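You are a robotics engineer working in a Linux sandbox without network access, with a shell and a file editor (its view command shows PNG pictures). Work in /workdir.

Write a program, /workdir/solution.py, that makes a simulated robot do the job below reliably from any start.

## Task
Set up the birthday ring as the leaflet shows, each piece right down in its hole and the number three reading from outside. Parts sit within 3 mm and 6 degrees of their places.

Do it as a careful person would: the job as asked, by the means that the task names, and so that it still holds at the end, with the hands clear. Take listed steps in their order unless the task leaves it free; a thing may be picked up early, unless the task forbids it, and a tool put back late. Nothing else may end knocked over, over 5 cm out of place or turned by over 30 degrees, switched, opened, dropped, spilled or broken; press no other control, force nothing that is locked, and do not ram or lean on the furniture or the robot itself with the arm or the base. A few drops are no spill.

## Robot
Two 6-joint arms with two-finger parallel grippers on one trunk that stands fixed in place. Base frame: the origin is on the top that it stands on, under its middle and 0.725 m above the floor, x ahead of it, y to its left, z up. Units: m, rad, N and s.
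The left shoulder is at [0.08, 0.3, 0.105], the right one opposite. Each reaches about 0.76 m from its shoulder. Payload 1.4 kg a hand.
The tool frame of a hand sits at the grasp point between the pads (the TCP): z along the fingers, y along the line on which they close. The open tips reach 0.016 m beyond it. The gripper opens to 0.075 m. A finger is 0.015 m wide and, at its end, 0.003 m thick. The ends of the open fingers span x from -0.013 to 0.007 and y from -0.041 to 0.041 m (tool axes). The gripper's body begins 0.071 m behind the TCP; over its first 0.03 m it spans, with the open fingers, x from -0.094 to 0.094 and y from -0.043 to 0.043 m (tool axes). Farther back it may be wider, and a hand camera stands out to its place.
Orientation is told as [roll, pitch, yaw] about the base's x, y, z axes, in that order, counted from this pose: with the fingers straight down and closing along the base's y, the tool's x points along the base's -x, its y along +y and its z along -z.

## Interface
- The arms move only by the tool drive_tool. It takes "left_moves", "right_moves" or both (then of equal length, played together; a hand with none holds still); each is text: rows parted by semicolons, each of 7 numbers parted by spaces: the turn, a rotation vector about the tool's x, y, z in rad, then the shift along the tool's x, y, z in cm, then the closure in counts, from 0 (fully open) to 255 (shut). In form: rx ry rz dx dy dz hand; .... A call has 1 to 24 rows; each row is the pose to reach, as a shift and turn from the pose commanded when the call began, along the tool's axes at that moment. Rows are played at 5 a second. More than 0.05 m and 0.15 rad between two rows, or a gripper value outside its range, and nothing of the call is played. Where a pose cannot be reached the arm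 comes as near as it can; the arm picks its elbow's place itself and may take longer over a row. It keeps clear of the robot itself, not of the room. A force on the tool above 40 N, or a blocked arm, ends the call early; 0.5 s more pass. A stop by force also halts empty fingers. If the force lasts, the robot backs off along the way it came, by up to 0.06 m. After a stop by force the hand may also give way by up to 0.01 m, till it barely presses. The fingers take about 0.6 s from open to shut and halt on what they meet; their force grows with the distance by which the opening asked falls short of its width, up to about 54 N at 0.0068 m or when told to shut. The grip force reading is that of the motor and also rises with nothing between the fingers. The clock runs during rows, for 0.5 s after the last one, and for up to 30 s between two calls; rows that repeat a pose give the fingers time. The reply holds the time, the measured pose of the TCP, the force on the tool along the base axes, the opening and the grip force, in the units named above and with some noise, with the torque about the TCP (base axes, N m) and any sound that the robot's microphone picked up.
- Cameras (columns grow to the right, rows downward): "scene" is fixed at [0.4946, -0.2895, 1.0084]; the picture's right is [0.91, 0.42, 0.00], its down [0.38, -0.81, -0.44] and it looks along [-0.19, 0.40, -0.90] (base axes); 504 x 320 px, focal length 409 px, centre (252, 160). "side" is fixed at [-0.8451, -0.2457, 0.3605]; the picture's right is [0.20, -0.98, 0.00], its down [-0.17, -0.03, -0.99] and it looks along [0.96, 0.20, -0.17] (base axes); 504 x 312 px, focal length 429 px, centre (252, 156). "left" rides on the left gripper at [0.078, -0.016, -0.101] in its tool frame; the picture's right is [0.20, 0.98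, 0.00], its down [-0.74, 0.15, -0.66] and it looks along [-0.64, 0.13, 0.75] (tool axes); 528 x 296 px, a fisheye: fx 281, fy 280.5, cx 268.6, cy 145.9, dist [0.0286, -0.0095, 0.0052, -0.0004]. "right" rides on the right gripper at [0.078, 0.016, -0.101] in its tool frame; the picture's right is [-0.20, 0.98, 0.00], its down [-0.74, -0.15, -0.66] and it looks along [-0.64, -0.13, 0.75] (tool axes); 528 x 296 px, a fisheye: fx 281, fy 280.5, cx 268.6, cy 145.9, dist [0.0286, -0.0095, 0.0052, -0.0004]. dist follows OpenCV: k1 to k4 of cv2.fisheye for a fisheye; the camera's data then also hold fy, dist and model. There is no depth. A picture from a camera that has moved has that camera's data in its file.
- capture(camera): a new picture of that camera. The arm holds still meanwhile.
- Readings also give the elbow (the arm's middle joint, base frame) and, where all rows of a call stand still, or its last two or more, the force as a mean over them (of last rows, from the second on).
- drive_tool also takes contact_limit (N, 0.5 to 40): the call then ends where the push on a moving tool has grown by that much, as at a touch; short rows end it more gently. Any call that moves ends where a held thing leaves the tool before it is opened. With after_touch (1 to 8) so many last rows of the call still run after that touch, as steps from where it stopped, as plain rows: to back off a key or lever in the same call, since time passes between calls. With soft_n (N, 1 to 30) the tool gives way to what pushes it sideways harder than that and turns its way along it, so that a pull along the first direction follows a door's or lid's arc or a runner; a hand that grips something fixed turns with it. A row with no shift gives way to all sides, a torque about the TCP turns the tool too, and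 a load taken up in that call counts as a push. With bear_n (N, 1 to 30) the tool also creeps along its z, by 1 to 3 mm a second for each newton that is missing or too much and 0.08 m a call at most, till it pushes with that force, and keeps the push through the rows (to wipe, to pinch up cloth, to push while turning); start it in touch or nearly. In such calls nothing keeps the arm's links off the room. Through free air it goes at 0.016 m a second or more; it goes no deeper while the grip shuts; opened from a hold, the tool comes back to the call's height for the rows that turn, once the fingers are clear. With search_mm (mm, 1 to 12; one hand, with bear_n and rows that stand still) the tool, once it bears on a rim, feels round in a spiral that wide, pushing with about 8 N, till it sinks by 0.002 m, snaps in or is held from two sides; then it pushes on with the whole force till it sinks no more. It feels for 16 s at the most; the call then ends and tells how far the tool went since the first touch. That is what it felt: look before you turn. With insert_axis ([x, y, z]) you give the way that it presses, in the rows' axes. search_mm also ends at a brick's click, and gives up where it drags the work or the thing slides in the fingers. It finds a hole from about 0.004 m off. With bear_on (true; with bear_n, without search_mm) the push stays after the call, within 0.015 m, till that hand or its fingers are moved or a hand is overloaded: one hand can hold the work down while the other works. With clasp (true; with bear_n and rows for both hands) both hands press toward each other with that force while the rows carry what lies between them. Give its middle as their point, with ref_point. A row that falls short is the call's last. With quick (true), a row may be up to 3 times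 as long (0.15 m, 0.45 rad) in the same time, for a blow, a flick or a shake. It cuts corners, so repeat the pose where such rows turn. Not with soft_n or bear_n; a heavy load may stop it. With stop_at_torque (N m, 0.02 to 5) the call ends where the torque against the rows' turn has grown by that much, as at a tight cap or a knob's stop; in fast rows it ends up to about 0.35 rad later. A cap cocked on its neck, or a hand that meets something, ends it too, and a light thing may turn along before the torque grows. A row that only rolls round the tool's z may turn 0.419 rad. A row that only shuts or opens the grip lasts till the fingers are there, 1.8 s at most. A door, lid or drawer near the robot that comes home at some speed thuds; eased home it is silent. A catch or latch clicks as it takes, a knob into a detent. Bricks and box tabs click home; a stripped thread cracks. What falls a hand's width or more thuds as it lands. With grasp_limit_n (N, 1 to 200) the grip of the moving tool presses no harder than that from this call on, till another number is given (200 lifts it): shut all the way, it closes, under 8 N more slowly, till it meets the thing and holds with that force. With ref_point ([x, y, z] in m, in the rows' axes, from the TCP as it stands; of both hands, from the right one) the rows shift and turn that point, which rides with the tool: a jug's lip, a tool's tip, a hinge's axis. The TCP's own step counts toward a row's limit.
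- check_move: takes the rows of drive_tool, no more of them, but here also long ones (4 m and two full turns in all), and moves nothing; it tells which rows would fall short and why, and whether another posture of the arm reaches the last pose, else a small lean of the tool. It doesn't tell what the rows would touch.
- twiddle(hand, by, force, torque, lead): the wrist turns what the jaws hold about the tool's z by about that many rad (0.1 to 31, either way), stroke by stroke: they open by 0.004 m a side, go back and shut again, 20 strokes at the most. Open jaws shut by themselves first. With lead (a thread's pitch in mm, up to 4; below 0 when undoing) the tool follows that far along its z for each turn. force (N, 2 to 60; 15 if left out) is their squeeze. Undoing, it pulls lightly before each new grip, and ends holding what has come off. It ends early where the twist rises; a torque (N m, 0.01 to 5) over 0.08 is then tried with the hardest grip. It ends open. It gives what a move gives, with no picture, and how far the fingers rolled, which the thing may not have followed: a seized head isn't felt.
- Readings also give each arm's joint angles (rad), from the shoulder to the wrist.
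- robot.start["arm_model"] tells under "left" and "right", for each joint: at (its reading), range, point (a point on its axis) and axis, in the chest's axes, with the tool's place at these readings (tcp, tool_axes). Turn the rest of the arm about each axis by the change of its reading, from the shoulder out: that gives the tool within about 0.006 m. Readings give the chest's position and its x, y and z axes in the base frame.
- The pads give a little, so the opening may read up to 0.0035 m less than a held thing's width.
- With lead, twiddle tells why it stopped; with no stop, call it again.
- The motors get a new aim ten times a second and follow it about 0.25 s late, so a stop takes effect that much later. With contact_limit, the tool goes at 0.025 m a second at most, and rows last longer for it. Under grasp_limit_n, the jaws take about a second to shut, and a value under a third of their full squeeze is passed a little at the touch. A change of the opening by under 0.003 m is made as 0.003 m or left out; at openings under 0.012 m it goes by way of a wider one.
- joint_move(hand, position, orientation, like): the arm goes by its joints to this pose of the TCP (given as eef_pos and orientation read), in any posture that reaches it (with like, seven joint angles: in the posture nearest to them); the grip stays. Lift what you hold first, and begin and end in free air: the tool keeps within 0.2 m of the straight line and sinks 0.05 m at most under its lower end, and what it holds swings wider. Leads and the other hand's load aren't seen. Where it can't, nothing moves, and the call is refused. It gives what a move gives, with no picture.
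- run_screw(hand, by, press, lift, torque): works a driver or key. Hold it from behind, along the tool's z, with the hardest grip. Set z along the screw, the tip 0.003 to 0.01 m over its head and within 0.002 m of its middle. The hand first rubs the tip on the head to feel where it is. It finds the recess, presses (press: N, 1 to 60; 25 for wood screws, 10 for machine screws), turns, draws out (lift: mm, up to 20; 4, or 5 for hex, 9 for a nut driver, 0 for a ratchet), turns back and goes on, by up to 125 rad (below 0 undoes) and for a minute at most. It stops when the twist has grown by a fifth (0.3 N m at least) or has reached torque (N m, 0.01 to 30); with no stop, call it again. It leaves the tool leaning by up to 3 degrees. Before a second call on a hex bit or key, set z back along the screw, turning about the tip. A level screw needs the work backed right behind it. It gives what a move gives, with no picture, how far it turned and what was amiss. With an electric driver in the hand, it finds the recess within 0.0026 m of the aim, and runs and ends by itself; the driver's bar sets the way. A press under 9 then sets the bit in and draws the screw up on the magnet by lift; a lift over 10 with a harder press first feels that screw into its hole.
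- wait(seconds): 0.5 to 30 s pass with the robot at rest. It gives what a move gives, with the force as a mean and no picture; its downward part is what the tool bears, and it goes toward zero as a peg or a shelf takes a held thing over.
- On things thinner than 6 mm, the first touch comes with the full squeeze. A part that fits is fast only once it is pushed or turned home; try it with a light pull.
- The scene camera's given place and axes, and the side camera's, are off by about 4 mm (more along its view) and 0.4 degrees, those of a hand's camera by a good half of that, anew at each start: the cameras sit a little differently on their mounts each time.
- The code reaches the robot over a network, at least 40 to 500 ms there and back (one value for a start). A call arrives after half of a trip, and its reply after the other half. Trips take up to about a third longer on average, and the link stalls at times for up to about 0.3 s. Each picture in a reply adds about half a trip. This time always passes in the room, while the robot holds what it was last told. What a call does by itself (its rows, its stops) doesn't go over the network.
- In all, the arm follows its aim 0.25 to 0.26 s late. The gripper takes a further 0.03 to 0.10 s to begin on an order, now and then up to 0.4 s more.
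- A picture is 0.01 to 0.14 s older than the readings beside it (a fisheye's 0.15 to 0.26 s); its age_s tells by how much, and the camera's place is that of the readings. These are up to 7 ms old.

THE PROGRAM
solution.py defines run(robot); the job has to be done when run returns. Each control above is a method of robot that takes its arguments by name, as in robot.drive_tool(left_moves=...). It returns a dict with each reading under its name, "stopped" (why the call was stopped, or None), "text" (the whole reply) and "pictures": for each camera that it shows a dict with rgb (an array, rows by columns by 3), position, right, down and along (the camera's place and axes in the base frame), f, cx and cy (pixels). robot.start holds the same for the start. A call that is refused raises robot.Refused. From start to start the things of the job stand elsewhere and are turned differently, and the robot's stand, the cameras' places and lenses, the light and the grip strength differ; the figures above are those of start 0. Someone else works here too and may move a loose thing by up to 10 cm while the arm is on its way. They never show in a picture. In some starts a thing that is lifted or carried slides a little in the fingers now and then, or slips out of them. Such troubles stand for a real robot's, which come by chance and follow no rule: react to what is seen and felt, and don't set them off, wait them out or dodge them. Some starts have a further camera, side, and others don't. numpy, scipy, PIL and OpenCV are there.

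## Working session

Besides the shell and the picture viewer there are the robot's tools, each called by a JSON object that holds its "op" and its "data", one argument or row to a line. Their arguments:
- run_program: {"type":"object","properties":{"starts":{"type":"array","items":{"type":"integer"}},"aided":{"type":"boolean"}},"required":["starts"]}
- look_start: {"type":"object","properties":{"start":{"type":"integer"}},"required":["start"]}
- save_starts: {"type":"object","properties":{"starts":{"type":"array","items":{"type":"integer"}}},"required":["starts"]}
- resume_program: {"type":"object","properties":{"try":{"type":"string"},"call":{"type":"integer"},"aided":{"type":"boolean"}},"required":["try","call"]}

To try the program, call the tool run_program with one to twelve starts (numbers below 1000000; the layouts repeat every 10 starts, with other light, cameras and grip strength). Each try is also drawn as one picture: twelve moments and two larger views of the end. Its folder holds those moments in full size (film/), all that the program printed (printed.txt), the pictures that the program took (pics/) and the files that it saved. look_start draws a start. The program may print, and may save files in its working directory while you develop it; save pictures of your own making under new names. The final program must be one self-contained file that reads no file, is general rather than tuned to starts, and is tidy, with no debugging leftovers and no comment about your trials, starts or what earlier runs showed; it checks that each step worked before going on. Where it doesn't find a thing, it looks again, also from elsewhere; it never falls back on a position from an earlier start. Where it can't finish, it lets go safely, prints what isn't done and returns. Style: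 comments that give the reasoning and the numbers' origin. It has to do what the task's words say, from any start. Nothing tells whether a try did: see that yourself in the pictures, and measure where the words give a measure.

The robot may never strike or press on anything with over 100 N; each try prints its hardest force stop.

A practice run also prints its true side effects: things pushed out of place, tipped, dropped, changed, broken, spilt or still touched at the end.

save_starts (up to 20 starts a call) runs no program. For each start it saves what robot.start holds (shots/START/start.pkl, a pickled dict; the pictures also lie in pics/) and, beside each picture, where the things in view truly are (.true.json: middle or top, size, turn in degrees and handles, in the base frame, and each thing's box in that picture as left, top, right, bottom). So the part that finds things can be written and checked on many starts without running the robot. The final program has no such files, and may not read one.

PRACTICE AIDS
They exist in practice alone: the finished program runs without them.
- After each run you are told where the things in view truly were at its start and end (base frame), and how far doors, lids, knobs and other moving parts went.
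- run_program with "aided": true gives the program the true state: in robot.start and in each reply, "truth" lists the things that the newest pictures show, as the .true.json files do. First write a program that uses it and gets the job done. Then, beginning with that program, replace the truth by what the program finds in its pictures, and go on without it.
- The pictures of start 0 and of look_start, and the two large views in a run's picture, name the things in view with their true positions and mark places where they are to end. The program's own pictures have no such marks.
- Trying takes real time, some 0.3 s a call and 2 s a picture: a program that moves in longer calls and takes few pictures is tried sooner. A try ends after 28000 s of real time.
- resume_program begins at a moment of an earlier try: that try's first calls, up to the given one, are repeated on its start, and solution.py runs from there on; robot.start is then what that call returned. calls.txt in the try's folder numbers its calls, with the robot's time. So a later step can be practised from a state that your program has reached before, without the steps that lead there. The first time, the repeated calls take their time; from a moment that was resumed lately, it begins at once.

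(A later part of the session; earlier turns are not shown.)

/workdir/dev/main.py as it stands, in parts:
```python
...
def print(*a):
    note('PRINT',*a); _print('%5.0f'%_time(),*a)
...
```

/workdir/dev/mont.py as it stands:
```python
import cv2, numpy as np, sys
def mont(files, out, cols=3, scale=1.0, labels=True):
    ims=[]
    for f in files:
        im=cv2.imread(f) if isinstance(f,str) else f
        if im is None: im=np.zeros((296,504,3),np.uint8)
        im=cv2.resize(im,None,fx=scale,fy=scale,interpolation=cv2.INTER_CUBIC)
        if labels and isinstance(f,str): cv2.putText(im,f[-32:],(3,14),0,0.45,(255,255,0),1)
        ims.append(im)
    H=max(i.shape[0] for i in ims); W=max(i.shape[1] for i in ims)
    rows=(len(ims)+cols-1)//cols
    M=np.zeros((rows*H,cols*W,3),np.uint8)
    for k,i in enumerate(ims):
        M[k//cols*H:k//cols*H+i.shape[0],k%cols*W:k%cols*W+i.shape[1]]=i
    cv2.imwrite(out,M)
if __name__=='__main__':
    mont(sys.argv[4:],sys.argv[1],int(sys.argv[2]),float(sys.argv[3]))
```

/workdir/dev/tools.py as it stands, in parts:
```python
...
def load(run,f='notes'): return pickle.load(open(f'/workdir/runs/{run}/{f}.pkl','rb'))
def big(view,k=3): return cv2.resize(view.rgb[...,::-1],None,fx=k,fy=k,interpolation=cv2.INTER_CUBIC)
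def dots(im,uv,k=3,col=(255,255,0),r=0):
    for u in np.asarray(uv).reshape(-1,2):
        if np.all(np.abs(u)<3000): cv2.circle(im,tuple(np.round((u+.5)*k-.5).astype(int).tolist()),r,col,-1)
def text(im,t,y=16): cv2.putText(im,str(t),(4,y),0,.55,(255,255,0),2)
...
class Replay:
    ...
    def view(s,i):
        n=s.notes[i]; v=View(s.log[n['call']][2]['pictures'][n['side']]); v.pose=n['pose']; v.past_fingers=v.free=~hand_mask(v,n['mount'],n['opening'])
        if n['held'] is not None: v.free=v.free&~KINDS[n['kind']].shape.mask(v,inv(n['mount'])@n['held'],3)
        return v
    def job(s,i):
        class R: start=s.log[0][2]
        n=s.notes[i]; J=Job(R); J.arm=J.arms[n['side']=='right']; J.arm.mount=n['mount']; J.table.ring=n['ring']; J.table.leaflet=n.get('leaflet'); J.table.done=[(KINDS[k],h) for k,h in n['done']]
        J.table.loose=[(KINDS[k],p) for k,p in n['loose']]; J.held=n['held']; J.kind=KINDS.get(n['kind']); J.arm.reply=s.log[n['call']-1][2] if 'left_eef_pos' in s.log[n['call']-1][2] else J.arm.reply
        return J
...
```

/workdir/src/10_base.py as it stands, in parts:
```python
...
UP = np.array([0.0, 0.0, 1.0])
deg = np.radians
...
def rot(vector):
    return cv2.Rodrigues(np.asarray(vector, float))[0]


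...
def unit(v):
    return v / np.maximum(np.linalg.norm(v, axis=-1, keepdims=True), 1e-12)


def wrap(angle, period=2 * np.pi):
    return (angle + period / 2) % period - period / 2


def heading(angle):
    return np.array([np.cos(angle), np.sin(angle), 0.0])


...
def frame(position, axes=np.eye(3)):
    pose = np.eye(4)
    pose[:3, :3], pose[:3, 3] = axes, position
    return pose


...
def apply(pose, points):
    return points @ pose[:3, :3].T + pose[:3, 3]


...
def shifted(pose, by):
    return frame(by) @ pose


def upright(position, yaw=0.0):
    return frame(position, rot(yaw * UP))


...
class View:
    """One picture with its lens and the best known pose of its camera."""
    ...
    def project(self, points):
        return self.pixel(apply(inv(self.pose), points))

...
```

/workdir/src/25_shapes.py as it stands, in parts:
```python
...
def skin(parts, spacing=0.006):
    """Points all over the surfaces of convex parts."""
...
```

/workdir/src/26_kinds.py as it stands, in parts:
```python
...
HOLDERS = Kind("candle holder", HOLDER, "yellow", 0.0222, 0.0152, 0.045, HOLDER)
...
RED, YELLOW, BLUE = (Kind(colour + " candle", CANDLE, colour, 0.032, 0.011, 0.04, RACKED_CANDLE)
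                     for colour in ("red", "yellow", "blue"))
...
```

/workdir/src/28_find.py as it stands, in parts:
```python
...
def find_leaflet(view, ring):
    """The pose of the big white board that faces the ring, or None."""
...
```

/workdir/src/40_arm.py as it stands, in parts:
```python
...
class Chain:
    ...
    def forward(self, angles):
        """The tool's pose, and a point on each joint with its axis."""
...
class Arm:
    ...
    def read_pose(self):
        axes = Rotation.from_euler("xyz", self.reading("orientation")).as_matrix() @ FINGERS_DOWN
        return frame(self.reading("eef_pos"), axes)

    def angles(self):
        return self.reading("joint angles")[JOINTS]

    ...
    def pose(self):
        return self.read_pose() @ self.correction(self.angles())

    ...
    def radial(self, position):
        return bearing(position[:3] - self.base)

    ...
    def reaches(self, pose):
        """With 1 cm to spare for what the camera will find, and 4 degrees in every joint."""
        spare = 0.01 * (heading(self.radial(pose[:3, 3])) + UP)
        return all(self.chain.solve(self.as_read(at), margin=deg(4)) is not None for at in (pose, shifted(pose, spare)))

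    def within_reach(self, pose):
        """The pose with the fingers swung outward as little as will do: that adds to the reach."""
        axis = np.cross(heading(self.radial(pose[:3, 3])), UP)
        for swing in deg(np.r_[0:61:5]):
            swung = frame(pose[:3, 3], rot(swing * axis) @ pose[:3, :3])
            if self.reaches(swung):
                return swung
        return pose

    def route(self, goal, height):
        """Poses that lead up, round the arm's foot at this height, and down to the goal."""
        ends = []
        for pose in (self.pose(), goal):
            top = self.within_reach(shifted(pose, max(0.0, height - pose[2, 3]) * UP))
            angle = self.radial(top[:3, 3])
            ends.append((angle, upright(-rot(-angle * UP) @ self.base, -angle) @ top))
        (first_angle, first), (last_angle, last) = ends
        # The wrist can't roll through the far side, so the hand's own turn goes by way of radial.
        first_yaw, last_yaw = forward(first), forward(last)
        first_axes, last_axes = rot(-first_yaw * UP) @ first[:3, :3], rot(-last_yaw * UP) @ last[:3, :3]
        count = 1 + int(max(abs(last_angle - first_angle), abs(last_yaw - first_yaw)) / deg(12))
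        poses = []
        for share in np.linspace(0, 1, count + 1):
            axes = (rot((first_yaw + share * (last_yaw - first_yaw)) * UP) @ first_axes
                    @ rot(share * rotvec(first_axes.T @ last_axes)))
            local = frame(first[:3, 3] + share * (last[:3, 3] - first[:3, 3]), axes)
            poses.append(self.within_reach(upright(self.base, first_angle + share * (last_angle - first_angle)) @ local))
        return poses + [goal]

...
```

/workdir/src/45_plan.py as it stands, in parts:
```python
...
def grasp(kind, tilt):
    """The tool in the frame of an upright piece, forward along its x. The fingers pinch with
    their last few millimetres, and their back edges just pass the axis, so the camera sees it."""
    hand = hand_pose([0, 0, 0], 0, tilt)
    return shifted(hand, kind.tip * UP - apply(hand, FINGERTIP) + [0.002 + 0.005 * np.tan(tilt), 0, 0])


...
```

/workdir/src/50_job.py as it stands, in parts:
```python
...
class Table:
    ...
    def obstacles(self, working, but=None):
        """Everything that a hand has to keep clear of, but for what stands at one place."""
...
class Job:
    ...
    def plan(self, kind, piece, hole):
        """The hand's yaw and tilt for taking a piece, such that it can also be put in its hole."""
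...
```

```bash
cd /workdir && sed -n 1,60p src/20_ring.py; cat dev/tools.py dev/scan.py; ls runs/015* | head -40
```

```text
# ---------------------------------------------------------------- the ring
# Measured from close pictures (m). The ring's frame lies on the table under its middle,
# with hole 0 on its x axis and the numbers running anticlockwise.

RING_OUTER, RING_INNER, RING_TOP, RING_BEVEL = 0.112, 0.058, 0.019, 0.003
HOLE_CIRCLE, HOLE_RADIUS = 0.085, 0.0085


def hole_frame(number):
    """A hole's mouth in the ring's frame; its x points out of the ring."""
    angle = number * np.pi / 3
    return upright(HOLE_CIRCLE * heading(angle) + RING_TOP * UP, angle)


def circle(count):
    angle = np.arange(count) * 2 * np.pi / count
    return np.c_[np.cos(angle), np.sin(angle), np.zeros(count)]


def ring_outline(eye, holes):
    """Edge points of the top face as seen from eye, their normals out of the wood, and
    which of them belong to holes."""
    outer, inner, small = circle(180), circle(120), circle(24)
    rim = RING_OUTER * outer + RING_TOP * UP
    # The 45 degree bevel shows its lower edge, unless the view over it is flatter than that.
    steep = np.sum((rim - eye) * outer, axis=1) < eye[2] - RING_TOP
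    rim -= RING_BEVEL * np.where(steep[:, None], UP, outer)
    points = [rim, RING_INNER * inner + RING_TOP * UP]
    points += [hole_frame(n)[:3, 3] + HOLE_RADIUS * small for n in holes]
    normals = np.vstack([outer, -inner] + [-small] * len(holes))
    return np.vstack(points), normals, np.arange(len(normals)) >= len(outer) + len(inner)


def image_normals(view, pose, points, normals):
    """Pixels of points on level edges, and the edges' normals in the picture."""
    pixels = view.pixel(apply(pose, points))
    along = unit(view.pixel(apply(pose, points + 1e-4 * np.cross(normals, UP))) - pixels)
    across = np.c_[-along[:, 1], along[:, 0]]
    outward = view.pixel(apply(pose, points + 1e-4 * normals)) - pixels
    return pixels, across * np.sign(np.sum(outward * across, axis=1))[:, None]


def ring_edges(view, pose, holes, free, reach):
    """Outline points in view, the edges found across them, their normals and whether each
    edge is clear."""
    points, normals, in_hole = ring_outline(inv(pose)[:3, 3], holes)
    pixels, across = image_normals(view, pose, points, normals)
    seen = view.shows(pixels, free)
    if seen.sum() < 8:
        return points[:0], pixels[:0], across[:0], seen[:0]
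    points, pixels, across, in_hole = points[seen], pixels[seen], across[seen], in_hole[seen]
    steps, colours = profiles(view, pixels, across, reach)
    change = (colours[:, 4:] - colours[:, :-4]) / (colours.mean(axis=1, keepdims=True) + 0.05)
    # Holes are darker than the wood. The rims may be as bright as the table, but are redder.
    darker, redder = -change.mean(axis=2), change[..., 2] - change[..., 0]
    offset, strength = peak(steps[2:-2], np.where(in_hole[:, None], darker, np.hypot(darker, 2 * redder)))
    edges = pixels + offset[:, None] * across
    return points, edges, across, (strength > 0.12) & view.shows(edges, free)
import pickle, cv2, numpy as np, sys, glob
sys.path.insert(0,'/workdir/dev')
from mont import mont
for _f in sorted(glob.glob('/workdir/src/*.py')): exec(compile(open(_f).read(),_f,'exec'))
np.set_printoptions(precision=2,suppress=True,linewidth=170)
def bgr(p): return p['rgb'][...,::-1].copy()
def load(run,f='notes'): return pickle.load(open(f'/workdir/runs/{run}/{f}.pkl','rb'))
def big(view,k=3): return cv2.resize(view.rgb[...,::-1],None,fx=k,fy=k,interpolation=cv2.INTER_CUBIC)
def dots(im,uv,k=3,col=(255,255,0),r=0):
    for u in np.asarray(uv).reshape(-1,2):
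        if np.all(np.abs(u)<3000): cv2.circle(im,tuple(np.round((u+.5)*k-.5).astype(int).tolist()),r,col,-1)
def text(im,t,y=16): cv2.putText(im,str(t),(4,y),0,.55,(255,255,0),2)
def plot(series,title='',W=330,H=260,xl=None,yl=None,lines=False):
    im=np.full((H,W,3),255,np.uint8); X=np.concatenate([s[0] for s in series]); Y=np.concatenate([s[1] for s in series])
    xl=xl or (X.min(),X.max()+1e-9); yl=yl or (Y.min(),Y.max()+1e-9)
    P=lambda x,y:(int(30+(x-xl[0])/(xl[1]-xl[0])*(W-36)),int(H-18-(y-yl[0])/(yl[1]-yl[0])*(H-38)))
    def ticks(a,b):
        st=10**np.floor(np.log10((b-a)/2)); st*= 5 if (b-a)/st>12 else 2 if (b-a)/st>6 else 1; return np.arange(np.ceil(a/st),b/st)*st
    for t in ticks(*xl): cv2.line(im,P(t,yl[0]),P(t,yl[1]),(120,)*3 if t==0 else (220,)*3); cv2.putText(im,f'{t:g}',(P(t,0)[0]-6,H-4),0,.35,0)
    for t in ticks(*yl): cv2.line(im,P(xl[0],t),P(xl[1],t),(120,)*3 if t==0 else (220,)*3); cv2.putText(im,f'{t:g}',(0,P(0,t)[1]+3),0,.35,0)
    for s,c in zip(series,[(200,0,0),(0,0,220),(0,150,0),(200,0,200),(0,160,200),(0,0,0)]):
        for k,(x,y) in enumerate(zip(*s)):
            cv2.circle(im,P(x,y),2,c,-1)
            if lines and k: cv2.line(im,P(x,y),P(s[0][k-1],s[1][k-1]),c)
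    cv2.putText(im,title,(34,13),0,.45,0); return im
KINDS={k.name:k for k,_ in STEPS}
class Replay:
    def __init__(s,run):
        s.log=load(run,'log'); s.notes=load(run)
    def view(s,i):
        n=s.notes[i]; v=View(s.log[n['call']][2]['pictures'][n['side']]); v.pose=n['pose']; v.past_fingers=v.free=~hand_mask(v,n['mount'],n['opening'])
        if n['held'] is not None: v.free=v.free&~KINDS[n['kind']].shape.mask(v,inv(n['mount'])@n['held'],3)
        return v
    def job(s,i):
        class R: start=s.log[0][2]
        n=s.notes[i]; J=Job(R); J.arm=J.arms[n['side']=='right']; J.arm.mount=n['mount']; J.table.ring=n['ring']; J.table.leaflet=n.get('leaflet'); J.table.done=[(KINDS[k],h) for k,h in n['done']]
        J.table.loose=[(KINDS[k],p) for k,p in n['loose']]; J.held=n['held']; J.kind=KINDS.get(n['kind']); J.arm.reply=s.log[n['call']-1][2] if 'left_eef_pos' in s.log[n['call']-1][2] else J.arm.reply
        return J
    def show(s,idx,out='v/a.png',cols=3,k=1):
        ims=[]
        for i in idx:
            v=s.view(i); im=big(v,k); text(im,f"{i} {s.notes[i]['tag']}"); ims.append(im)
        mont(ims,out,cols)
def note(*a): print(*a)
import glob,re,sys,numpy as np
for f in sorted(glob.glob(f'runs/{sys.argv[1]}*/notes.txt')):
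    out=[];kind=None;L=open(f).read().split('\n')
    for l in L:
        m=re.match(r'\s*\d+ pick (\D+) ',l)
        if m: kind=m.group(1)
        v=[float(x) for x in re.findall(r'-?\d+\.?\d*',l)]; w=l.split()
        if len(w)<2: continue
        if w[1]=='held' and (v[1]<0.65 or max(map(abs,v[2:5]))>3.5 or max(map(abs,v[5:8]))>3): out.append(kind+':'+l.strip())
        if w[1] in('PRINT','short','heard'): out.append(l.strip()[:170])
        if w[1]=='mouth' and (min(v[1:3])<0.6 or max(map(abs,v[3:6]))>5): out.append(kind+':'+l.strip())
        if w[1]=='ring' and (v[1]<0.65 or (v[0]>30 and max(map(abs,v[2:5]))>7)): out.append(l.strip())
        if w[1]=='seat' and (v[1]<0.6 or v[4]>2 or abs(v[7])>3.4): out.append(l.strip())
        if w[1]=='final' and 'False' in l: out.append(l)
        if w[1]=='twisted' and abs(v[-1])>25: out.append(l)
    print(f,'presses',sum(' pressed' in l for l in L),'picks',sum(' pick ' in l for l in L)); 
    for o in out: print('    ',o)
runs/015_start20:
calls.txt
film
film.png
log.pkl
notes.pkl
notes.txt
pics
printed.txt
solution.py

runs/015_start21:
calls.txt
film
film.png
log.pkl
notes.pkl
notes.txt
pics
printed.txt
solution.py

runs/015_start22:
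calls.txt
film
film.png
log.pkl
notes.pkl
notes.txt
pics
printed.txt
solution.py

runs/015_start23:
calls.txt
film
film.png
log.pkl
notes.pkl
notes.txt
```

View /workdir/start0/pics/000_scene.png

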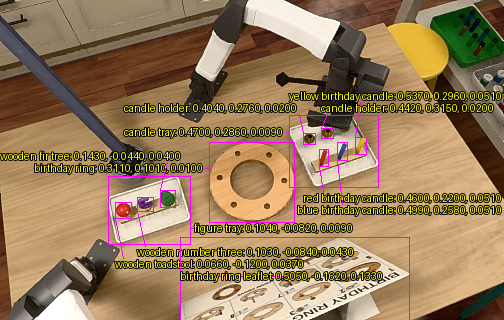

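```bash
cd /workdir && ls; ls shots; ls v | head -80; python3 dev/scan.py 015; cat runs/015_start22/printed.txt | head -60
```

```text
dev
pics
runs
shots
solution.py
src
start0
v
0
1
10
11
12
13
14
15
16
17
19
2
3
4
5
6
7
8
a.png
b.png
d_birthday.png
d_fir.png
d_holder.png
d_three.png
d_toad.png
fit_004_start1.png
fit_004_start2.png
fit_004_start4.png
runs/015_start20/notes.txt presses 9 picks 30
runs/015_start21/notes.txt presses 10 picks 29
     520 seat yellow candle 0.92 [-0.7  0.2  2.2] [-0.6 -1.1  0. ]
runs/015_start22/notes.txt presses 9 picks 31
     84 PRINT the candle holder is no longer where it was
runs/015_start23/notes.txt presses 11 picks 30
     number three:324 mouth 0.83 1.0 [ 5.2 -0.6 -0.2] foot [-1.3  0.4 18.4]
runs/015_start24/notes.txt presses 9 picks 33
     453 seat number three 1.0 [-0.3 -0.2  0.1] [-0.1  1.  25. ]
     457 seat number three 0.96 [-0.   0.3 -1.5] [-0.1  0.6 25. ]
runs/015_start25/notes.txt presses 9 picks 34
runs/015_start26/notes.txt presses 11 picks 33
     367 short ['left hand out of reach, approached as far as the arm can: row 19 (row 19: joint 4 at its end (1 is at the shoulder); short by 0.004 m and 0.087 rad)']
     368 short ['left hand out of reach, approached as far as the arm can: row 1 (row 1: joint 4 at its end (1 is at the shoulder); short by 0.005 m and 0.087 rad)']
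     369 short ['left hand out of reach, approached as far as the arm can: row 1 (row 1: joint 4 at its end (1 is at the shoulder); short by 0.005 m and 0.087 rad)']
     370 PRINT the arm was stopped: out of reach
runs/015_start27/notes.txt presses 9 picks 31
runs/015_start29/notes.txt presses 9 picks 32
     blue candle:490 held 0.99 [ 4.7 -0.3  1.1] [-0.7 -0.7 -0. ] 11.3
runs/015_start30/notes.txt presses 10 picks 32
     81 PRINT the candle holder is no longer where it was
runs/015_start31/notes.txt presses 9 picks 29
     162 PRINT the candle holder is no longer where it was
     toadstool:336 held 0.81 [-2.2  0.4 -0.1] [ 0.4  3.2 -0.1] 34.1
     number three:394 held 0.8 [ 4.1 -0.6  0.3] [-0.5 -6.1  0.7] 9.6
     blue candle:615 held 1.0 [ 1.4 -0.4  1.2] [-0.3 -3.5  0.2] 11.0
   84 the candle holder is no longer where it was
```

```bash
cd /workdir && for s in 22 30 31; do echo == $s; grep -n -B9 -A14 "no longer" runs/015_start$s/notes.txt | cut -c1-170; done; ls runs/015_start22/pics | head -5
```

```text
== 22
30-   63  pressed [ 1.7 -0.5 -2.8]
31-   66  twisted [ 1.6 -0.6 -3.9] [ 1.4 -2.   0.6]
32-   69  twisted [ 1.3  0.3 -8.9] [-2.5  3.4 -2. ]
33-   71  twisted [  0.8   0.2 -14.6] [-1.6  3.4 16.3]
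34-   76 pic 12 place call 50
35-   76 seat candle holder 0.78 [-0.7 -0.2  1. ] [0. 0. 0.]
36-   81 pic 13 find call 52
37-   81 plan 0.2 [20. 15.]
38-   84 pic 14 take_hold call 54
39:   84 PRINT the candle holder is no longer where it was
40-   92 pic 15 find call 61
41-   92 plan 0.0 [ 0. 15.]
42-   94 pic 16 take_hold call 63
43-   94 pick candle holder 0.8759 [406.3 265.6   3.3] [  7.6  -0.2 -44.9] [0.2 0.3 0.5]
44-   98 pic 17 take_hold call 67
45-   98 pick candle holder 0.8538 [406.1 265.2   3.4] [ -5.8   0.5 -21.3] [-0.1 -0.  -0. ]
46-  101 pic 18 take_hold call 70
47-  101 pick candle holder 0.8495 [406.2 264.6   3.9] [0.1 0.9 1. ] [-0.1 -0.   0. ]
48-  110 pic 19 view_ring call 76
49-  110 ring 0.87 [ 2.6 -1.4 -0.5] [-0.4 -0.4 -0.3]
50-  110  alt (np.float64(100.99999999999999), np.int64(139), np.float64(0.8633093525179856)) (np.float64(105.25352112676055), np.int64(141), np.float64(0.873239436619718
51-  110 held 0.86 [-0.3 -0.3  0.7] [-1.  -0.3  0. ] 15.0
52-  110 place plan 0.0 [0. 0.]
53-  116 pic 20 hover call 80
== 30
30-   60  pressed [-0.4 -0.8 -1.3]
31-   64  twisted [-0.8 -0.5 -4. ] [-1.8  3.  -0.4]
32-   67  twisted [-1.8  0.7 -9.3] [ 3.4 -4.   0.5]
33-   69  twisted [ -1.6  -0.  -15.1] [0.3 0.2 7.2]
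34-   74 pic 12 place call 51
35-   74 seat candle holder 0.8 [-0.5  0.   0.6] [0.3 0.1 0. ]
36-   78 pic 13 find call 53
37-   78 plan 0.0 [ 0. 15.]
38-   81 pic 14 take_hold call 55
39:   81 PRINT the candle holder is no longer where it was
40-   88 pic 15 find call 62
41-   88 plan 83.5 [-40.  30.]
42-   92 pic 16 take_hold call 64
43-   92 pick candle holder 0.596 [465.2 260.5   4.2] [ -2.3   0.6 -45.6] [-0.4  0.6 -0.3]
44-   96 pic 17 take_hold call 68
45-   96 pick candle holder 0.6932 [466.4 260.1   3.9] [-10.6   0.7 -20.5] [ 0. -0. -0.]
46-   98 pic 18 take_hold call 71
47-   98 pick candle holder 0.7283 [466.6 258.1   3.3] [ 1.4  1.9 -0.8] [-0.1  0.2  0.2]
48-  100 steer 2 [0.6 0.1 0.4]
49-  100 pic 19 take_hold call 74
50-  100 pick candle holder 0.7892 [467.1 257.2   4. ] [1.7 0.3 0.6] [0.  0.1 0.2]
51-  109 pic 20 view_ring call 80
52-  109 ring 0.87 [ 1.3 -2.1 -0.9] [-0.3 -0.3  0. ]
53-  109  alt (np.float64(109.77304964539006), np.int64(142), np.float64(0.8865248226950354)) (np.float64(113.8014184397163), np.int64(142), np.float64(0.900709219858156)
== 31
56-  138  pressed [ 1.7  0.4 -3.1]
57-  141  twisted [ 2.4  1.2 -4.2] [ 3.8 -4.1  3.4]
58-  144  twisted [  1.7   0.6 -10.6] [-5.1  4.8 -0.7]
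59-  147  twisted [  1.2   0.4 -14.8] [ 0.9 -0.8 14. ]
60-  154 pic 20 place call 84
61-  154 seat candle holder 0.76 [ 0.2 -0.   0.1] [-0.3 -0.6  0. ]
62-  158 pic 21 find call 86
63-  158 plan 0.0 [ 0. 15.]
64-  162 pic 22 take_hold call 88
65:  162 PRINT the candle holder is no longer where it was
66-  172 pic 23 find call 95
67-  172 plan 0.0 [ 0. 15.]
68-  175 pic 24 take_hold call 97
69-  175 pick candle holder 0.8836 [448.  351.7   3.7] [  6.3   0.5 -44.2] [ 0.3 -0.1  0.4]
70-  180 pic 25 take_hold call 101
71-  180 pick candle holder 0.9538 [447.5 353.1   4.6] [ -7.6  -0.6 -21.3] [-0.   0.1  0. ]
72-  185 pic 26 take_hold call 104
73-  185 pick candle holder 0.8289 [447.1 352.5   4.6] [-1.   0.9 -0.5] [ 0.  -0.2 -0.1]
74-  196 pic 27 view_ring call 110
75-  196 ring 0.85 [ 0.1 -4.  -0.2] [-0.1 -0.1 -0.1]
76-  196  alt (np.float64(81.40579710144927), np.int64(137), np.float64(0.7971014492753623)) (np.float64(86.99999999999999), np.int64(141), np.float64(0.8085106382978723)
77-  196 held 0.8 [ 0.7 -0.5  1. ] [-1.2 -0.7  0. ] 14.9
78-  196 place plan 0.0 [ 0. -0.]
79-  204 pic 28 hover call 114
000_left.json
000_left.png
000_right.json
000_right.png
000_scene.json
```

```bash
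cd /workdir && cat > /tmp/leaf.py <<'E'
exec(open('dev/tools.py').read())
ims=[]
for s in (0,1,2,3,4,5,6,7,8,19):
    st=pickle.load(open(f'shots/{s}/start.pkl','rb'))
    v=View(st['pictures']['scene'])
    im=big(v,1); text(im,s); ims.append(im)
mont(ims,'v/a.png',3)
E
python3 /tmp/leaf.py
```

```text
(no output)
```

View /workdir/v/a.png

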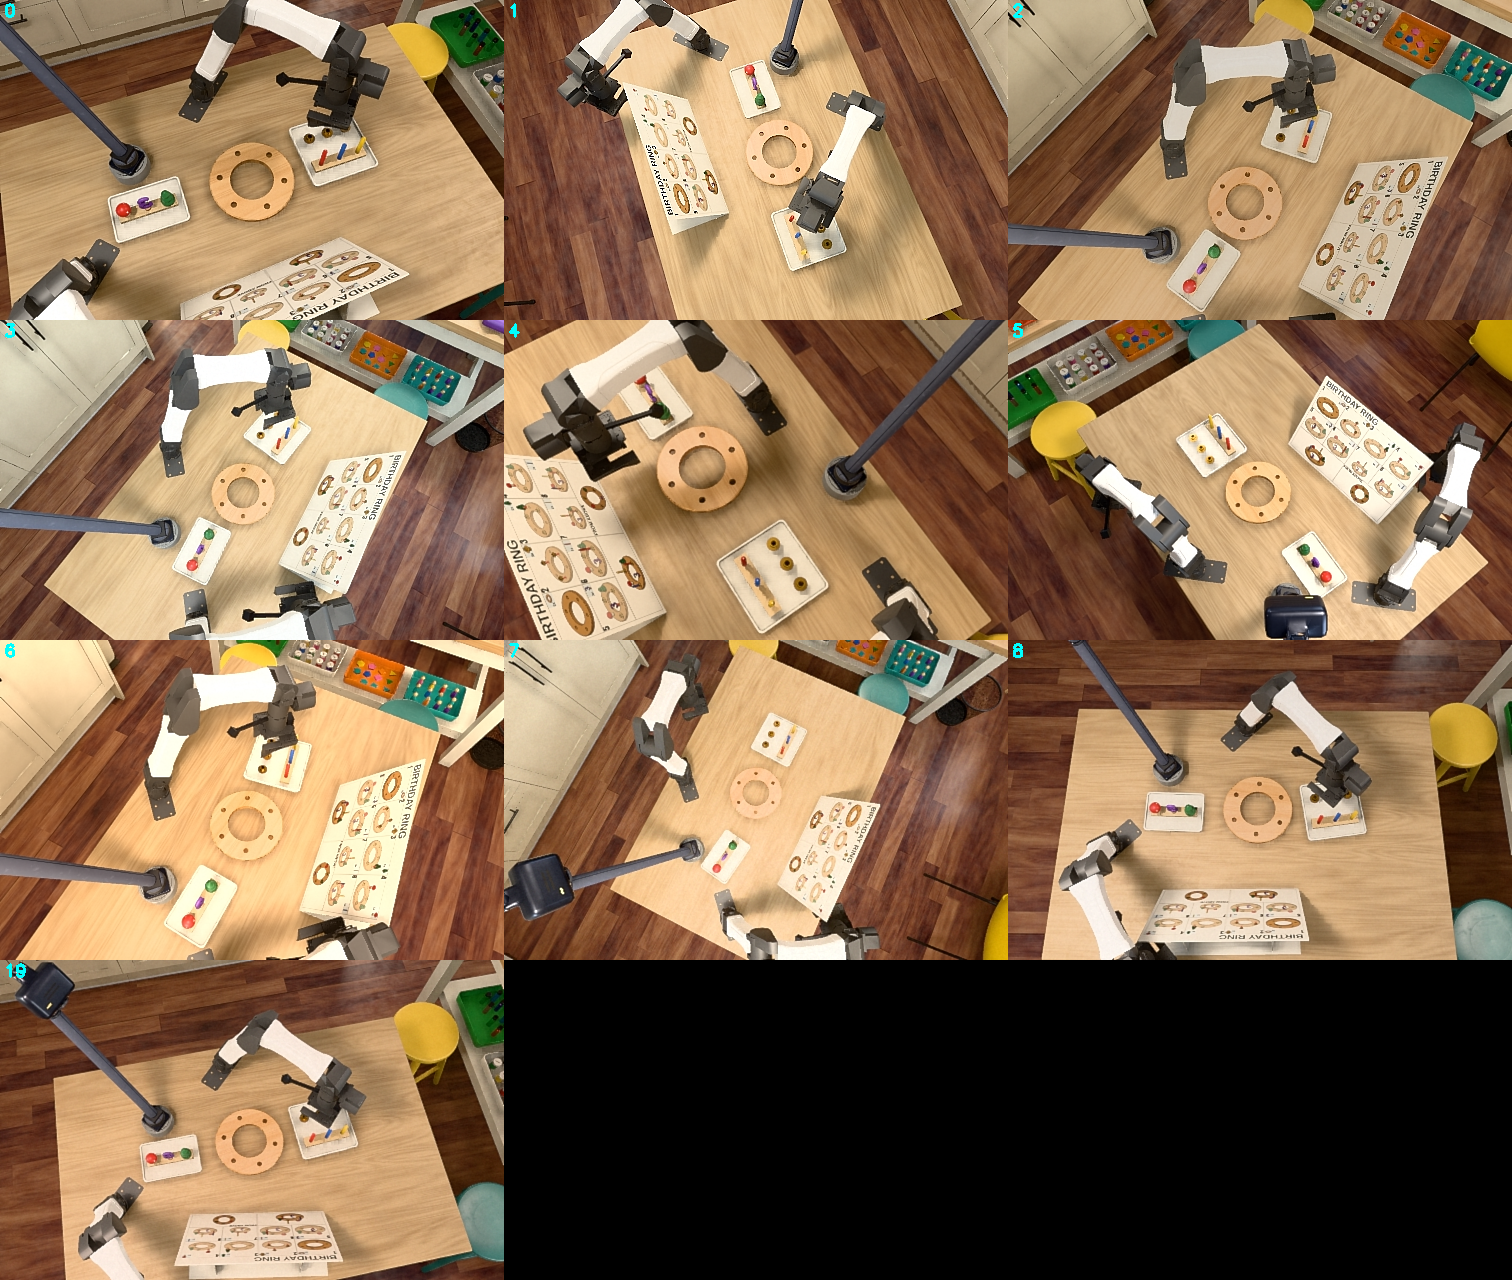

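```bash
cd /workdir && cat > /tmp/mv.py <<'E'
exec(open('dev/tools.py').read())
ims=[]
for run,idx in (('015_start22',(13,14,15)),('015_start30',(13,14,15)),('015_start31',(21,22,23))):
    R=Replay(run)
    for i in idx:
        v=R.view(i); im=big(v,1); text(im,f"{run} {i} {R.notes[i]['tag']}")
        for k,p in R.notes[i]['loose']:
            dots(im,v.project(p[:3,3]),1,(0,255,0),2)
        ims.append(im)
mont(ims,'v/a.png',3)
E
python3 /tmp/mv.py
```

```text
(no output)
```

View /workdir/v/a.png

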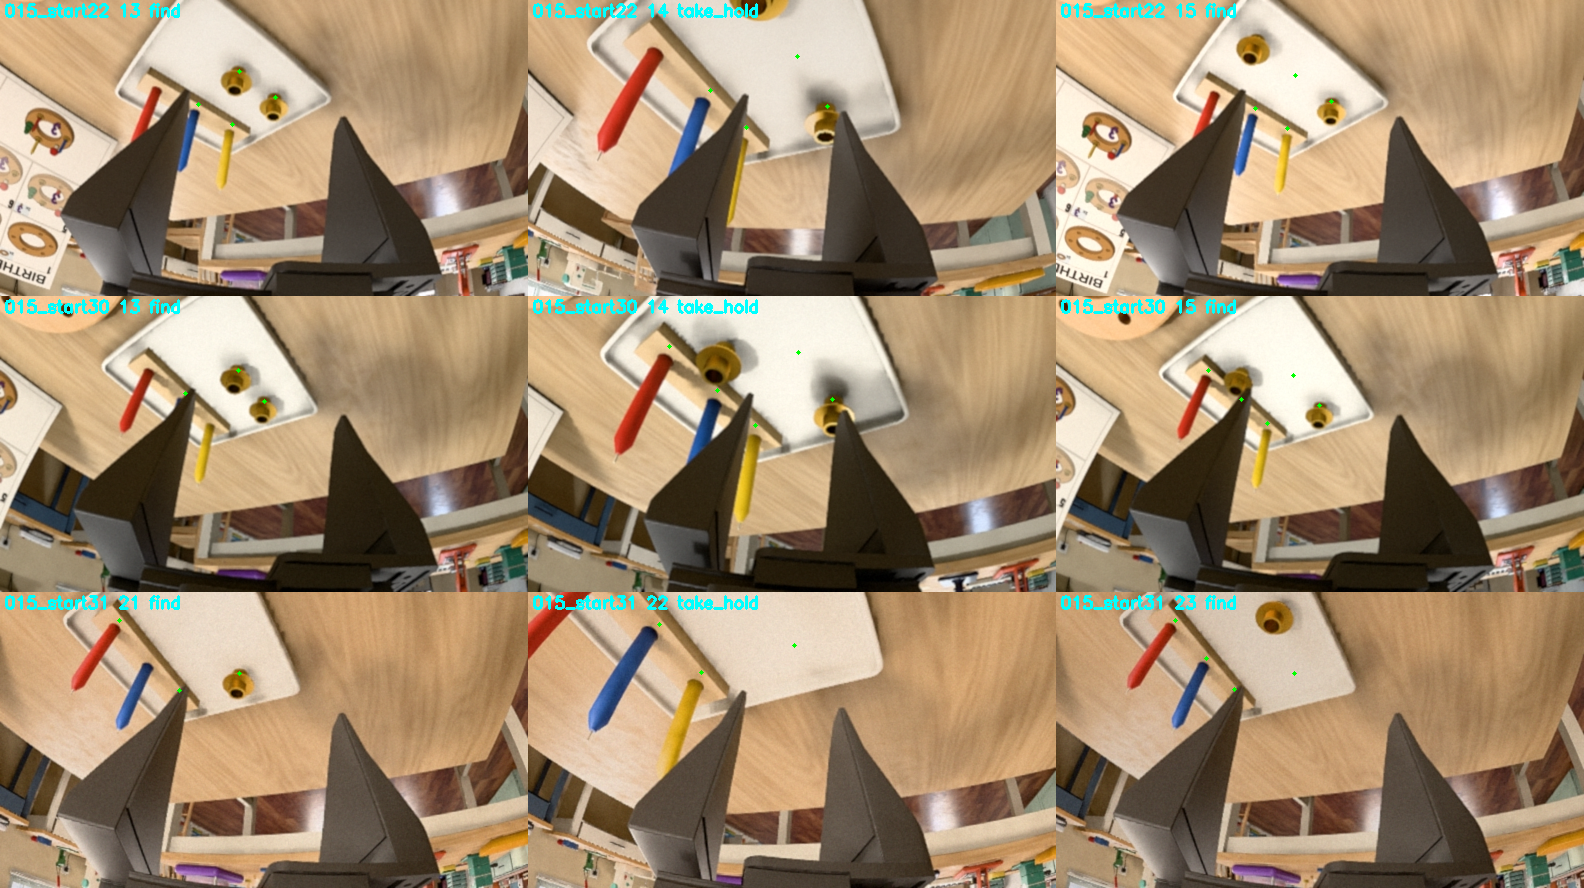

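```bash
cd /workdir && grep -n -B12 -A22 "367 short" runs/015_start26/notes.txt | grep -v " alt " | cut -c1-150; cat > /tmp/r4.py <<'E'
exec(open('dev/tools.py').read())
R=Replay('015_start26')
J=R.job(0); a=J.arm
print(np.degrees(a.chain.low),np.degrees(a.chain.high))
for i,(n,kw,rep) in enumerate(R.log):
    if n=='drive_tool' and 350<rep['time']<395:
        a.reply=rep; p=a.read_pose()
        print(i,round(rep['time']),len(kw['left_moves'].split(';')),p[:3,3],np.degrees(a.angles()), 'yaw',round(np.degrees(wrap(forward(p)-a.radial(p[:3,3])))),'z',p[:3,2],'reach' in rep['text'])
E
python3 /tmp/r4.py
```

```text
164-  337 plan 5.0 [-53.2  15. ]
165-  340 pic 53 take_hold call 240
166-  340 pick number three 0.9552 [ 87.2 -88.7  11.7] [  6.    3.1 -50.8] [-0.1  0.9  0.1]
167-  344 pic 54 take_hold call 244
168-  344 pick number three 0.9494 [ 86.8 -88.8  12.1] [ -3.2  -0.5 -20.6] [-0.1  0.5 -0.5]
169-  347 pic 55 take_hold call 247
170-  347 pick number three 0.8698 [ 87.9 -86.9  12.5] [-1.   0.9  1. ] [ 0.2  0.2 -0.2]
171-  360 pic 56 view_ring call 254
172-  360 ring 0.87 [ 0.9 -3.6  0.8] [ 0.1 -0.4 -0.1]
174-  360 held 0.77 [ 2.  -1.1  0.5] [-1.5 -0.1 -0. ] 9.6
175-  360 place plan 4.0277 [-100.1   -0.1]
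176:  367 short ['left hand out of reach, approached as far as the arm can: row 19 (row 19: joint 4 at its end (1 is at the shoulder); short by 0.004 
177-  368 short ['left hand out of reach, approached as far as the arm can: row 1 (row 1: joint 4 at its end (1 is at the shoulder); short by 0.005 m 
178-  369 short ['left hand out of reach, approached as far as the arm can: row 1 (row 1: joint 4 at its end (1 is at the shoulder); short by 0.005 m 
179-  370 PRINT the arm was stopped: out of reach
180-  376 pic 57 view_ring call 262
181-  376 ring 0.87 [ 0.5 -0.2 -0.7] [-0.  -0.2  0.6]
183-  376 held 0.77 [ 0.1  0.1 -0.2] [0.  0.3 0. ] 9.6
184-  376 place plan 4.034 [-100.1  179.9]
185-  386 pic 58 hover call 266
187-  386 held 0.93 [0.  0.2 0.1] [ 0.2 -0.  -0. ] 9.6
188-  386 mouth 0.92 1.0 [-3.6 -0.3  0.1] foot [ 3.9  2.  20.3]
189-  391 pic 59 hover call 269
190-  391 mouth 0.9 1.0 [-0.   0.6  0. ] foot [ 2.  -1.1  4.7]
191-  394 steer 3 [-0.2 -0.  -0. ]
192-  395  pressed [ 1.6  0.1 -1. ]
193-  398  twisted [-0.9 -0.2 -4.1] [ 0.8 -2.1  6.1]
194-  401  twisted [ -0.7   0.6 -10.9] [-3.9  1.6 -1.9]
195-  404  twisted [ -1.3   1.4 -14.9] [-0.3 -1.  21.1]
196-  410 pic 60 place call 281
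197-  410 seat number three 0.96 [-1.  -0.1  1.1] [0.1 0.3 0.3]
198-  418 pic 61 find call 284
[-148.  -88.    2.  -88.    2. -118.] [173. 118. 175.  88. 178. 118.]
249 350 3 [ 0.09 -0.1   0.07] [ 85.71  24.29  85.89  57.81  77.58 -47.78] yaw -48 z [-0.2  -0.22 -0.96] False
250 352 4 [ 0.09 -0.1   0.08] [ 85.77  24.18  83.88  59.87  77.58 -47.9 ] yaw -49 z [-0.2  -0.22 -0.96] False
251 353 4 [ 0.09 -0.1   0.1 ] [ 85.77  23.61  80.39  64.11  77.58 -47.9 ] yaw -49 z [-0.2  -0.22 -0.96] False
252 359 24 [0.24 0.15 0.15] [ 39.02  -3.72 100.73  75.57  88.92  -0.29] yaw 0 z [ 0.09 -0.1  -0.99] False
253 360 2 [0.25 0.14 0.15] [ 39.08  -3.72 100.9   74.89  88.92  -0.29] yaw 0 z [ 0.1  -0.1  -0.99] False
255 367 24 [0.24 0.17 0.19] [  26.01  -16.79  103.71   87.2    62.8  -102.62] yaw -92 z [-0.12 -0.45 -0.88] True
256 368 8 [0.24 0.17 0.19] [  26.3   -16.9   103.71   87.32   62.8  -102.67] yaw -92 z [-0.12 -0.45 -0.88] True
257 369 8 [0.24 0.17 0.19] [  26.53  -16.5   103.82   87.32   62.8  -102.67] yaw -92 z [-0.13 -0.45 -0.89] True
258 370 7 [0.24 0.17 0.19] [  26.7   -16.5   103.82   87.32   62.8  -102.67] yaw -92 z [-0.13 -0.45 -0.89] True
260 371 2 [0.24 0.17 0.19] [  26.7   -16.5   103.82   87.32   62.8  -102.67] yaw -92 z [-0.13 -0.45 -0.89] False
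261 376 21 [0.25 0.15 0.15] [ 38.67  -3.9  100.73  75.4   88.41  -0.29] yaw 0 z [ 0.09 -0.11 -0.99] False
263 384 22 [0.22 0.15 0.11] [ 52.71 -14.38 119.98  71.28  88.41 -82.39] yaw -93 z [ 0.01 -0.06 -1.  ] False
264 385 2 [0.22 0.15 0.11] [ 52.31 -14.09 121.01  70.02  88.29 -82.79] yaw -93 z [ 0.01 -0.06 -1.  ] False
265 386 4 [0.22 0.15 0.09] [ 52.31 -13.69 123.7   66.92  88.29 -82.79] yaw -93 z [ 0.01 -0.06 -1.  ] False
267 390 4 [0.22 0.15 0.08] [ 52.83 -13.52 125.88  64.23  88.41 -82.68] yaw -93 z [ 0.01 -0.06 -1.  ] False
268 391 3 [0.22 0.15 0.08] [ 52.48 -13.29 126.91  62.62  88.01 -82.62] yaw -92 z [ 0.01 -0.08 -1.  ] False
270 392 1 [0.22 0.15 0.08] [ 52.6  -13.29 127.08  62.28  88.01 -82.62] yaw -92 z [ 0.01 -0.08 -1.  ] False
271 393 1 [0.22 0.15 0.08] [ 52.71 -13.29 127.2   62.28  88.01 -82.51] yaw -92 z [ 0.01 -0.08 -1.  ] False
272 394 1 [0.22 0.15 0.08] [ 52.83 -13.41 127.31  62.28  88.01 -82.39] yaw -92 z [ 0.01 -0.07 -1.  ] False
```

```bash
cd /workdir && python3 - <<'E'
import re
p='src/40_arm.py'; s=open(p).read()
old=s[s.index("    def within_reach(self, pose):"):s.index("    def route(self, goal, height):")]
new='''    def within_reach(self, pose):
        """The pose with the fingers swung outward and the hand turned toward its arm's line, as
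        little as will do: the first eases the wrist's pitch, the second its roll."""
        radial = self.radial(pose[:3, 3])
        outward, back = np.cross(heading(radial), UP), -np.sign(wrap(forward(pose) - radial)) * UP
        for swing, turn in sorted(product(deg(np.r_[0:61:5]), deg([0, 10, 20])), key=lambda pair: pair[0] + 2 * pair[1]):
            eased = frame(pose[:3, 3], rot(swing * outward) @ rot(turn * back) @ pose[:3, :3])
            if self.reaches(eased):
                return eased
        return pose

'''
open(p,'w').write(s.replace(old,new))
E
python3 -c "
import json
for t in json.load(open('/workdir/shots/5/pics/000_scene.true.json')) if isinstance(json.load(open('/workdir/shots/5/pics/000_scene.true.json')),list) else [json.load(open('/workdir/shots/5/pics/000_scene.true.json'))]: print(t)
" | cut -c1-1500; ls shots/5 shots/5/pics
```

```text
{'time_s': 0.0, 'things': [{'name': 'birthday ring', 'centre': [0.347, 0.14, 0.01], 'size': [0.224, 0.223, 0.019], 'yaw': -134.0, 'tilt': 0, 'foot_top_z': [0.0, 0.019], 'box': [217, 142, 283, 204]}, {'name': 'candle holder', 'centre': [0.515, 0.398, 0.02], 'size': [0.032, 0.032, 0.029], 'yaw': -46.0, 'tilt': 0, 'foot_top_z': [0.005, 0.034], 'box': [181, 114, 190, 122]}, {'name': 'red birthday candle', 'centre': [0.494, 0.266, 0.051], 'size': [0.012, 0.012, 0.092], 'yaw': -46.0, 'tilt': 0, 'foot_top_z': [0.005, 0.097], 'box': [218, 117, 223, 130]}, {'name': 'candle holder', 'centre': [0.476, 0.361, 0.02], 'size': [0.032, 0.032, 0.029], 'yaw': -46.0, 'tilt': 0, 'foot_top_z': [0.005, 0.034], 'box': [189, 125, 198, 133]}, {'name': 'yellow birthday candle', 'centre': [0.571, 0.341, 0.051], 'size': [0.012, 0.012, 0.092], 'yaw': -46.0, 'tilt': 0, 'foot_top_z': [0.005, 0.097], 'box': [200, 94, 206, 109]}, {'name':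 'candle holder', 'centre': [0.438, 0.323, 0.02], 'size': [0.032, 0.032, 0.029], 'yaw': -46.0, 'tilt': 0, 'foot_top_z': [0.005, 0.034], 'box': [197, 136, 207, 144]}, {'name': 'blue birthday candle', 'centre': [0.532, 0.304, 0.051], 'size': [0.012, 0.012, 0.092], 'yaw': -46.0, 'tilt': 0, 'foot_top_z': [0.005, 0.097], 'box': [209, 106, 214, 119]}, {'name': 'wooden number three', 'centre': [0.122, -0.076, 0.043], 'size': [0.036, 0.016, 0.076], 'yaw': -138.0, 'tilt': 0, 'foot_top_z': [0.005, 0.081], 'box': [303, 237, 312, 248]}, {'name': 'wooden fir tree', 'centre': [0.164, -0.0
shots/5:
pics
start.pkl

shots/5/pics:
000_left.json
000_left.png
000_left.true.json
000_right.json
000_right.png
000_right.true.json
000_scene.json
000_scene.png
000_scene.true.json
000_side.json
000_side.png
000_side.true.json
```

```bash
cd /workdir && cat > dev/crowd.py <<'E'
exec(open('dev/tools.py').read())
import json,time
def note(*a): pass
def setup(s):
    class R: start=pickle.load(open(f'shots/{s}/start.pkl','rb'))
    T={}
    for c in ('scene','left','right'):
        for t in json.load(open(f'shots/{s}/pics/000_{c}.true.json'))['things']: T.setdefault(t['name'],t)
    J=Job(R); tb=J.table
    tb.ring=upright(np.r_[T['birthday ring']['centre'][:2],0],deg(T['birthday ring']['yaw']-90))
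    tb.leaflet=find_leaflet(View(R.start['pictures']['scene']),tb.ring)
    tb.loose=[(k,upright(np.r_[T[n]['centre'][:2],0.005])) for k,n in ((RED,'red birthday candle'),(BLUE,'blue birthday candle'),(YELLOW,'yellow birthday candle')) if n in T]
    J.arm=J.arms[int(s%10==4)]
    return J,T
if __name__=='__main__':
  for s in map(int,sys.argv[1:]):
    J,T=setup(s); tb=J.table
    C=np.array([p[:3,3] for _,p in tb.loose]); mid=C.mean(0); along=unit(C[-1]-C[0]); tray=np.r_[T['candle tray']['centre'][:2],0.005]
    across=np.cross(UP,along); across*=np.sign((tray-mid)@across)
    print(s,'tray',T['candle tray']['size'],'rack off',round((tray-mid)@across,3),len(C))
    for d in (0.026,0.032,0.04):
        row=[]
        for a in (-0.054,-0.027,0,0.027,0.054):
            piece=upright(mid+a*along+d*across)
            try:
                yaw,tilt=J.plan(HOLDERS,piece,3)
                ob=tb.obstacles(J.arm,but=piece[:3,3]); hand=J.arm.skin(HOLDERS.opening)
                pose=upright(piece[:3,3],yaw)@grasp(HOLDERS,tilt)
                cl=min(ob.query(apply(shifted(pose,h*UP),hand))[0].min() for h in (0,0.012,0.025,0.045))
                row.append('%4.1f(%4d,%2d)'%(cl*1e3,np.degrees(wrap(yaw-J.arm.radial(piece[:3,3]))),round(np.degrees(tilt))))
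            except Trouble as t: row.append('none')
        print('  ',d,*row)
E
python3 dev/crowd.py 0 1 4 5 7 8
```

```text
0 tray [0.19, 0.19, 0.017] rack off 0.04 3
   0.026 11.1( -49,25)  1.8(   0,10)  9.5( -49,30)  1.8(  29,15)  9.8( -29,20)
   0.032 10.6( -49,15)  2.4( -40,30) 12.1( -29,30)  1.9(  -9,10) 11.7( -40,25)
   0.04 12.7( -40,25)  9.6( -40,30) 13.6( -29,25)  8.1( -49,30) 13.1( -40,20)
1 tray [0.19, 0.19, 0.017] rack off 0.04 3
   0.026 10.3( -49,25)  1.7(  29,15) 10.0( -59,30)  1.7(  29,15) 10.9( -40,25)
   0.032 11.9( -49,25)  0.9( -80,20) 12.1( -59,30)  2.5( -49,30) 11.5( -40,20)
   0.04 12.6( -49,20)  8.0( -40,30) 12.6( -49,25)  9.8( -49,30) 12.5( -40,20)
4 tray [0.19, 0.19, 0.017] rack off 0.039 3
   0.026 10.0( -70,20)  1.6(  20,20)  9.6( -40,30)  1.6(  20,20) 10.7( -49,25)
   0.032 10.7( -59,25)  2.2( -20,10) 13.3( -70,30)  1.8( -20,15) 11.5( -49,25)
   0.04 12.5( -59,25)  9.1( -59,30) 12.8( -49,25)  8.9( -59,30) 13.4( -49,25)
5 tray [0.19, 0.19, 0.017] rack off 0.04 3
   0.026 10.0( -59,20)  1.5(   0,15)  9.6( -29,30)  1.5(  20,15) 10.5( -40,25)
   0.032 11.1( -49,25)  2.1(  -9,10) 13.0( -59,30)  1.9(  -9,15) 11.0( -40,25)
   0.04 12.7( -29,25)  8.5( -49,30) 12.6( -40,25)  8.7( -49,30) 11.5( -49,20)
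7 tray [0.19, 0.19, 0.017] rack off 0.04 3
   0.026 11.0( -59,25)  1.8(  29,15)  9.6( -49,30)  1.7(  20,15) 10.8( -40,25)
   0.032 11.3( -49,25)  2.7( -49,30) 12.4( -59,30)  2.5( -49,30) 11.0( -49,25)
   0.04 12.8( -49,25) 10.0( -49,30) 13.1( -40,25)  9.2( -49,30) 12.4( -49,20)
8 tray [0.19, 0.19, 0.017] rack off 0.04 3
   0.026 10.4( -40,25)  2.1(-100,20) 10.6( -49,30)  1.5(   0,10) 11.9( -29,30)
   0.032 10.9( -40,20)  1.5(  20,15) 11.3( -20,30)  2.1(   0,10) 11.2( -29,20)
   0.04 12.0( -20,25)  8.9( -29,30) 12.0( -20,25)  9.4( -40,30) 11.9( -29,20)
```

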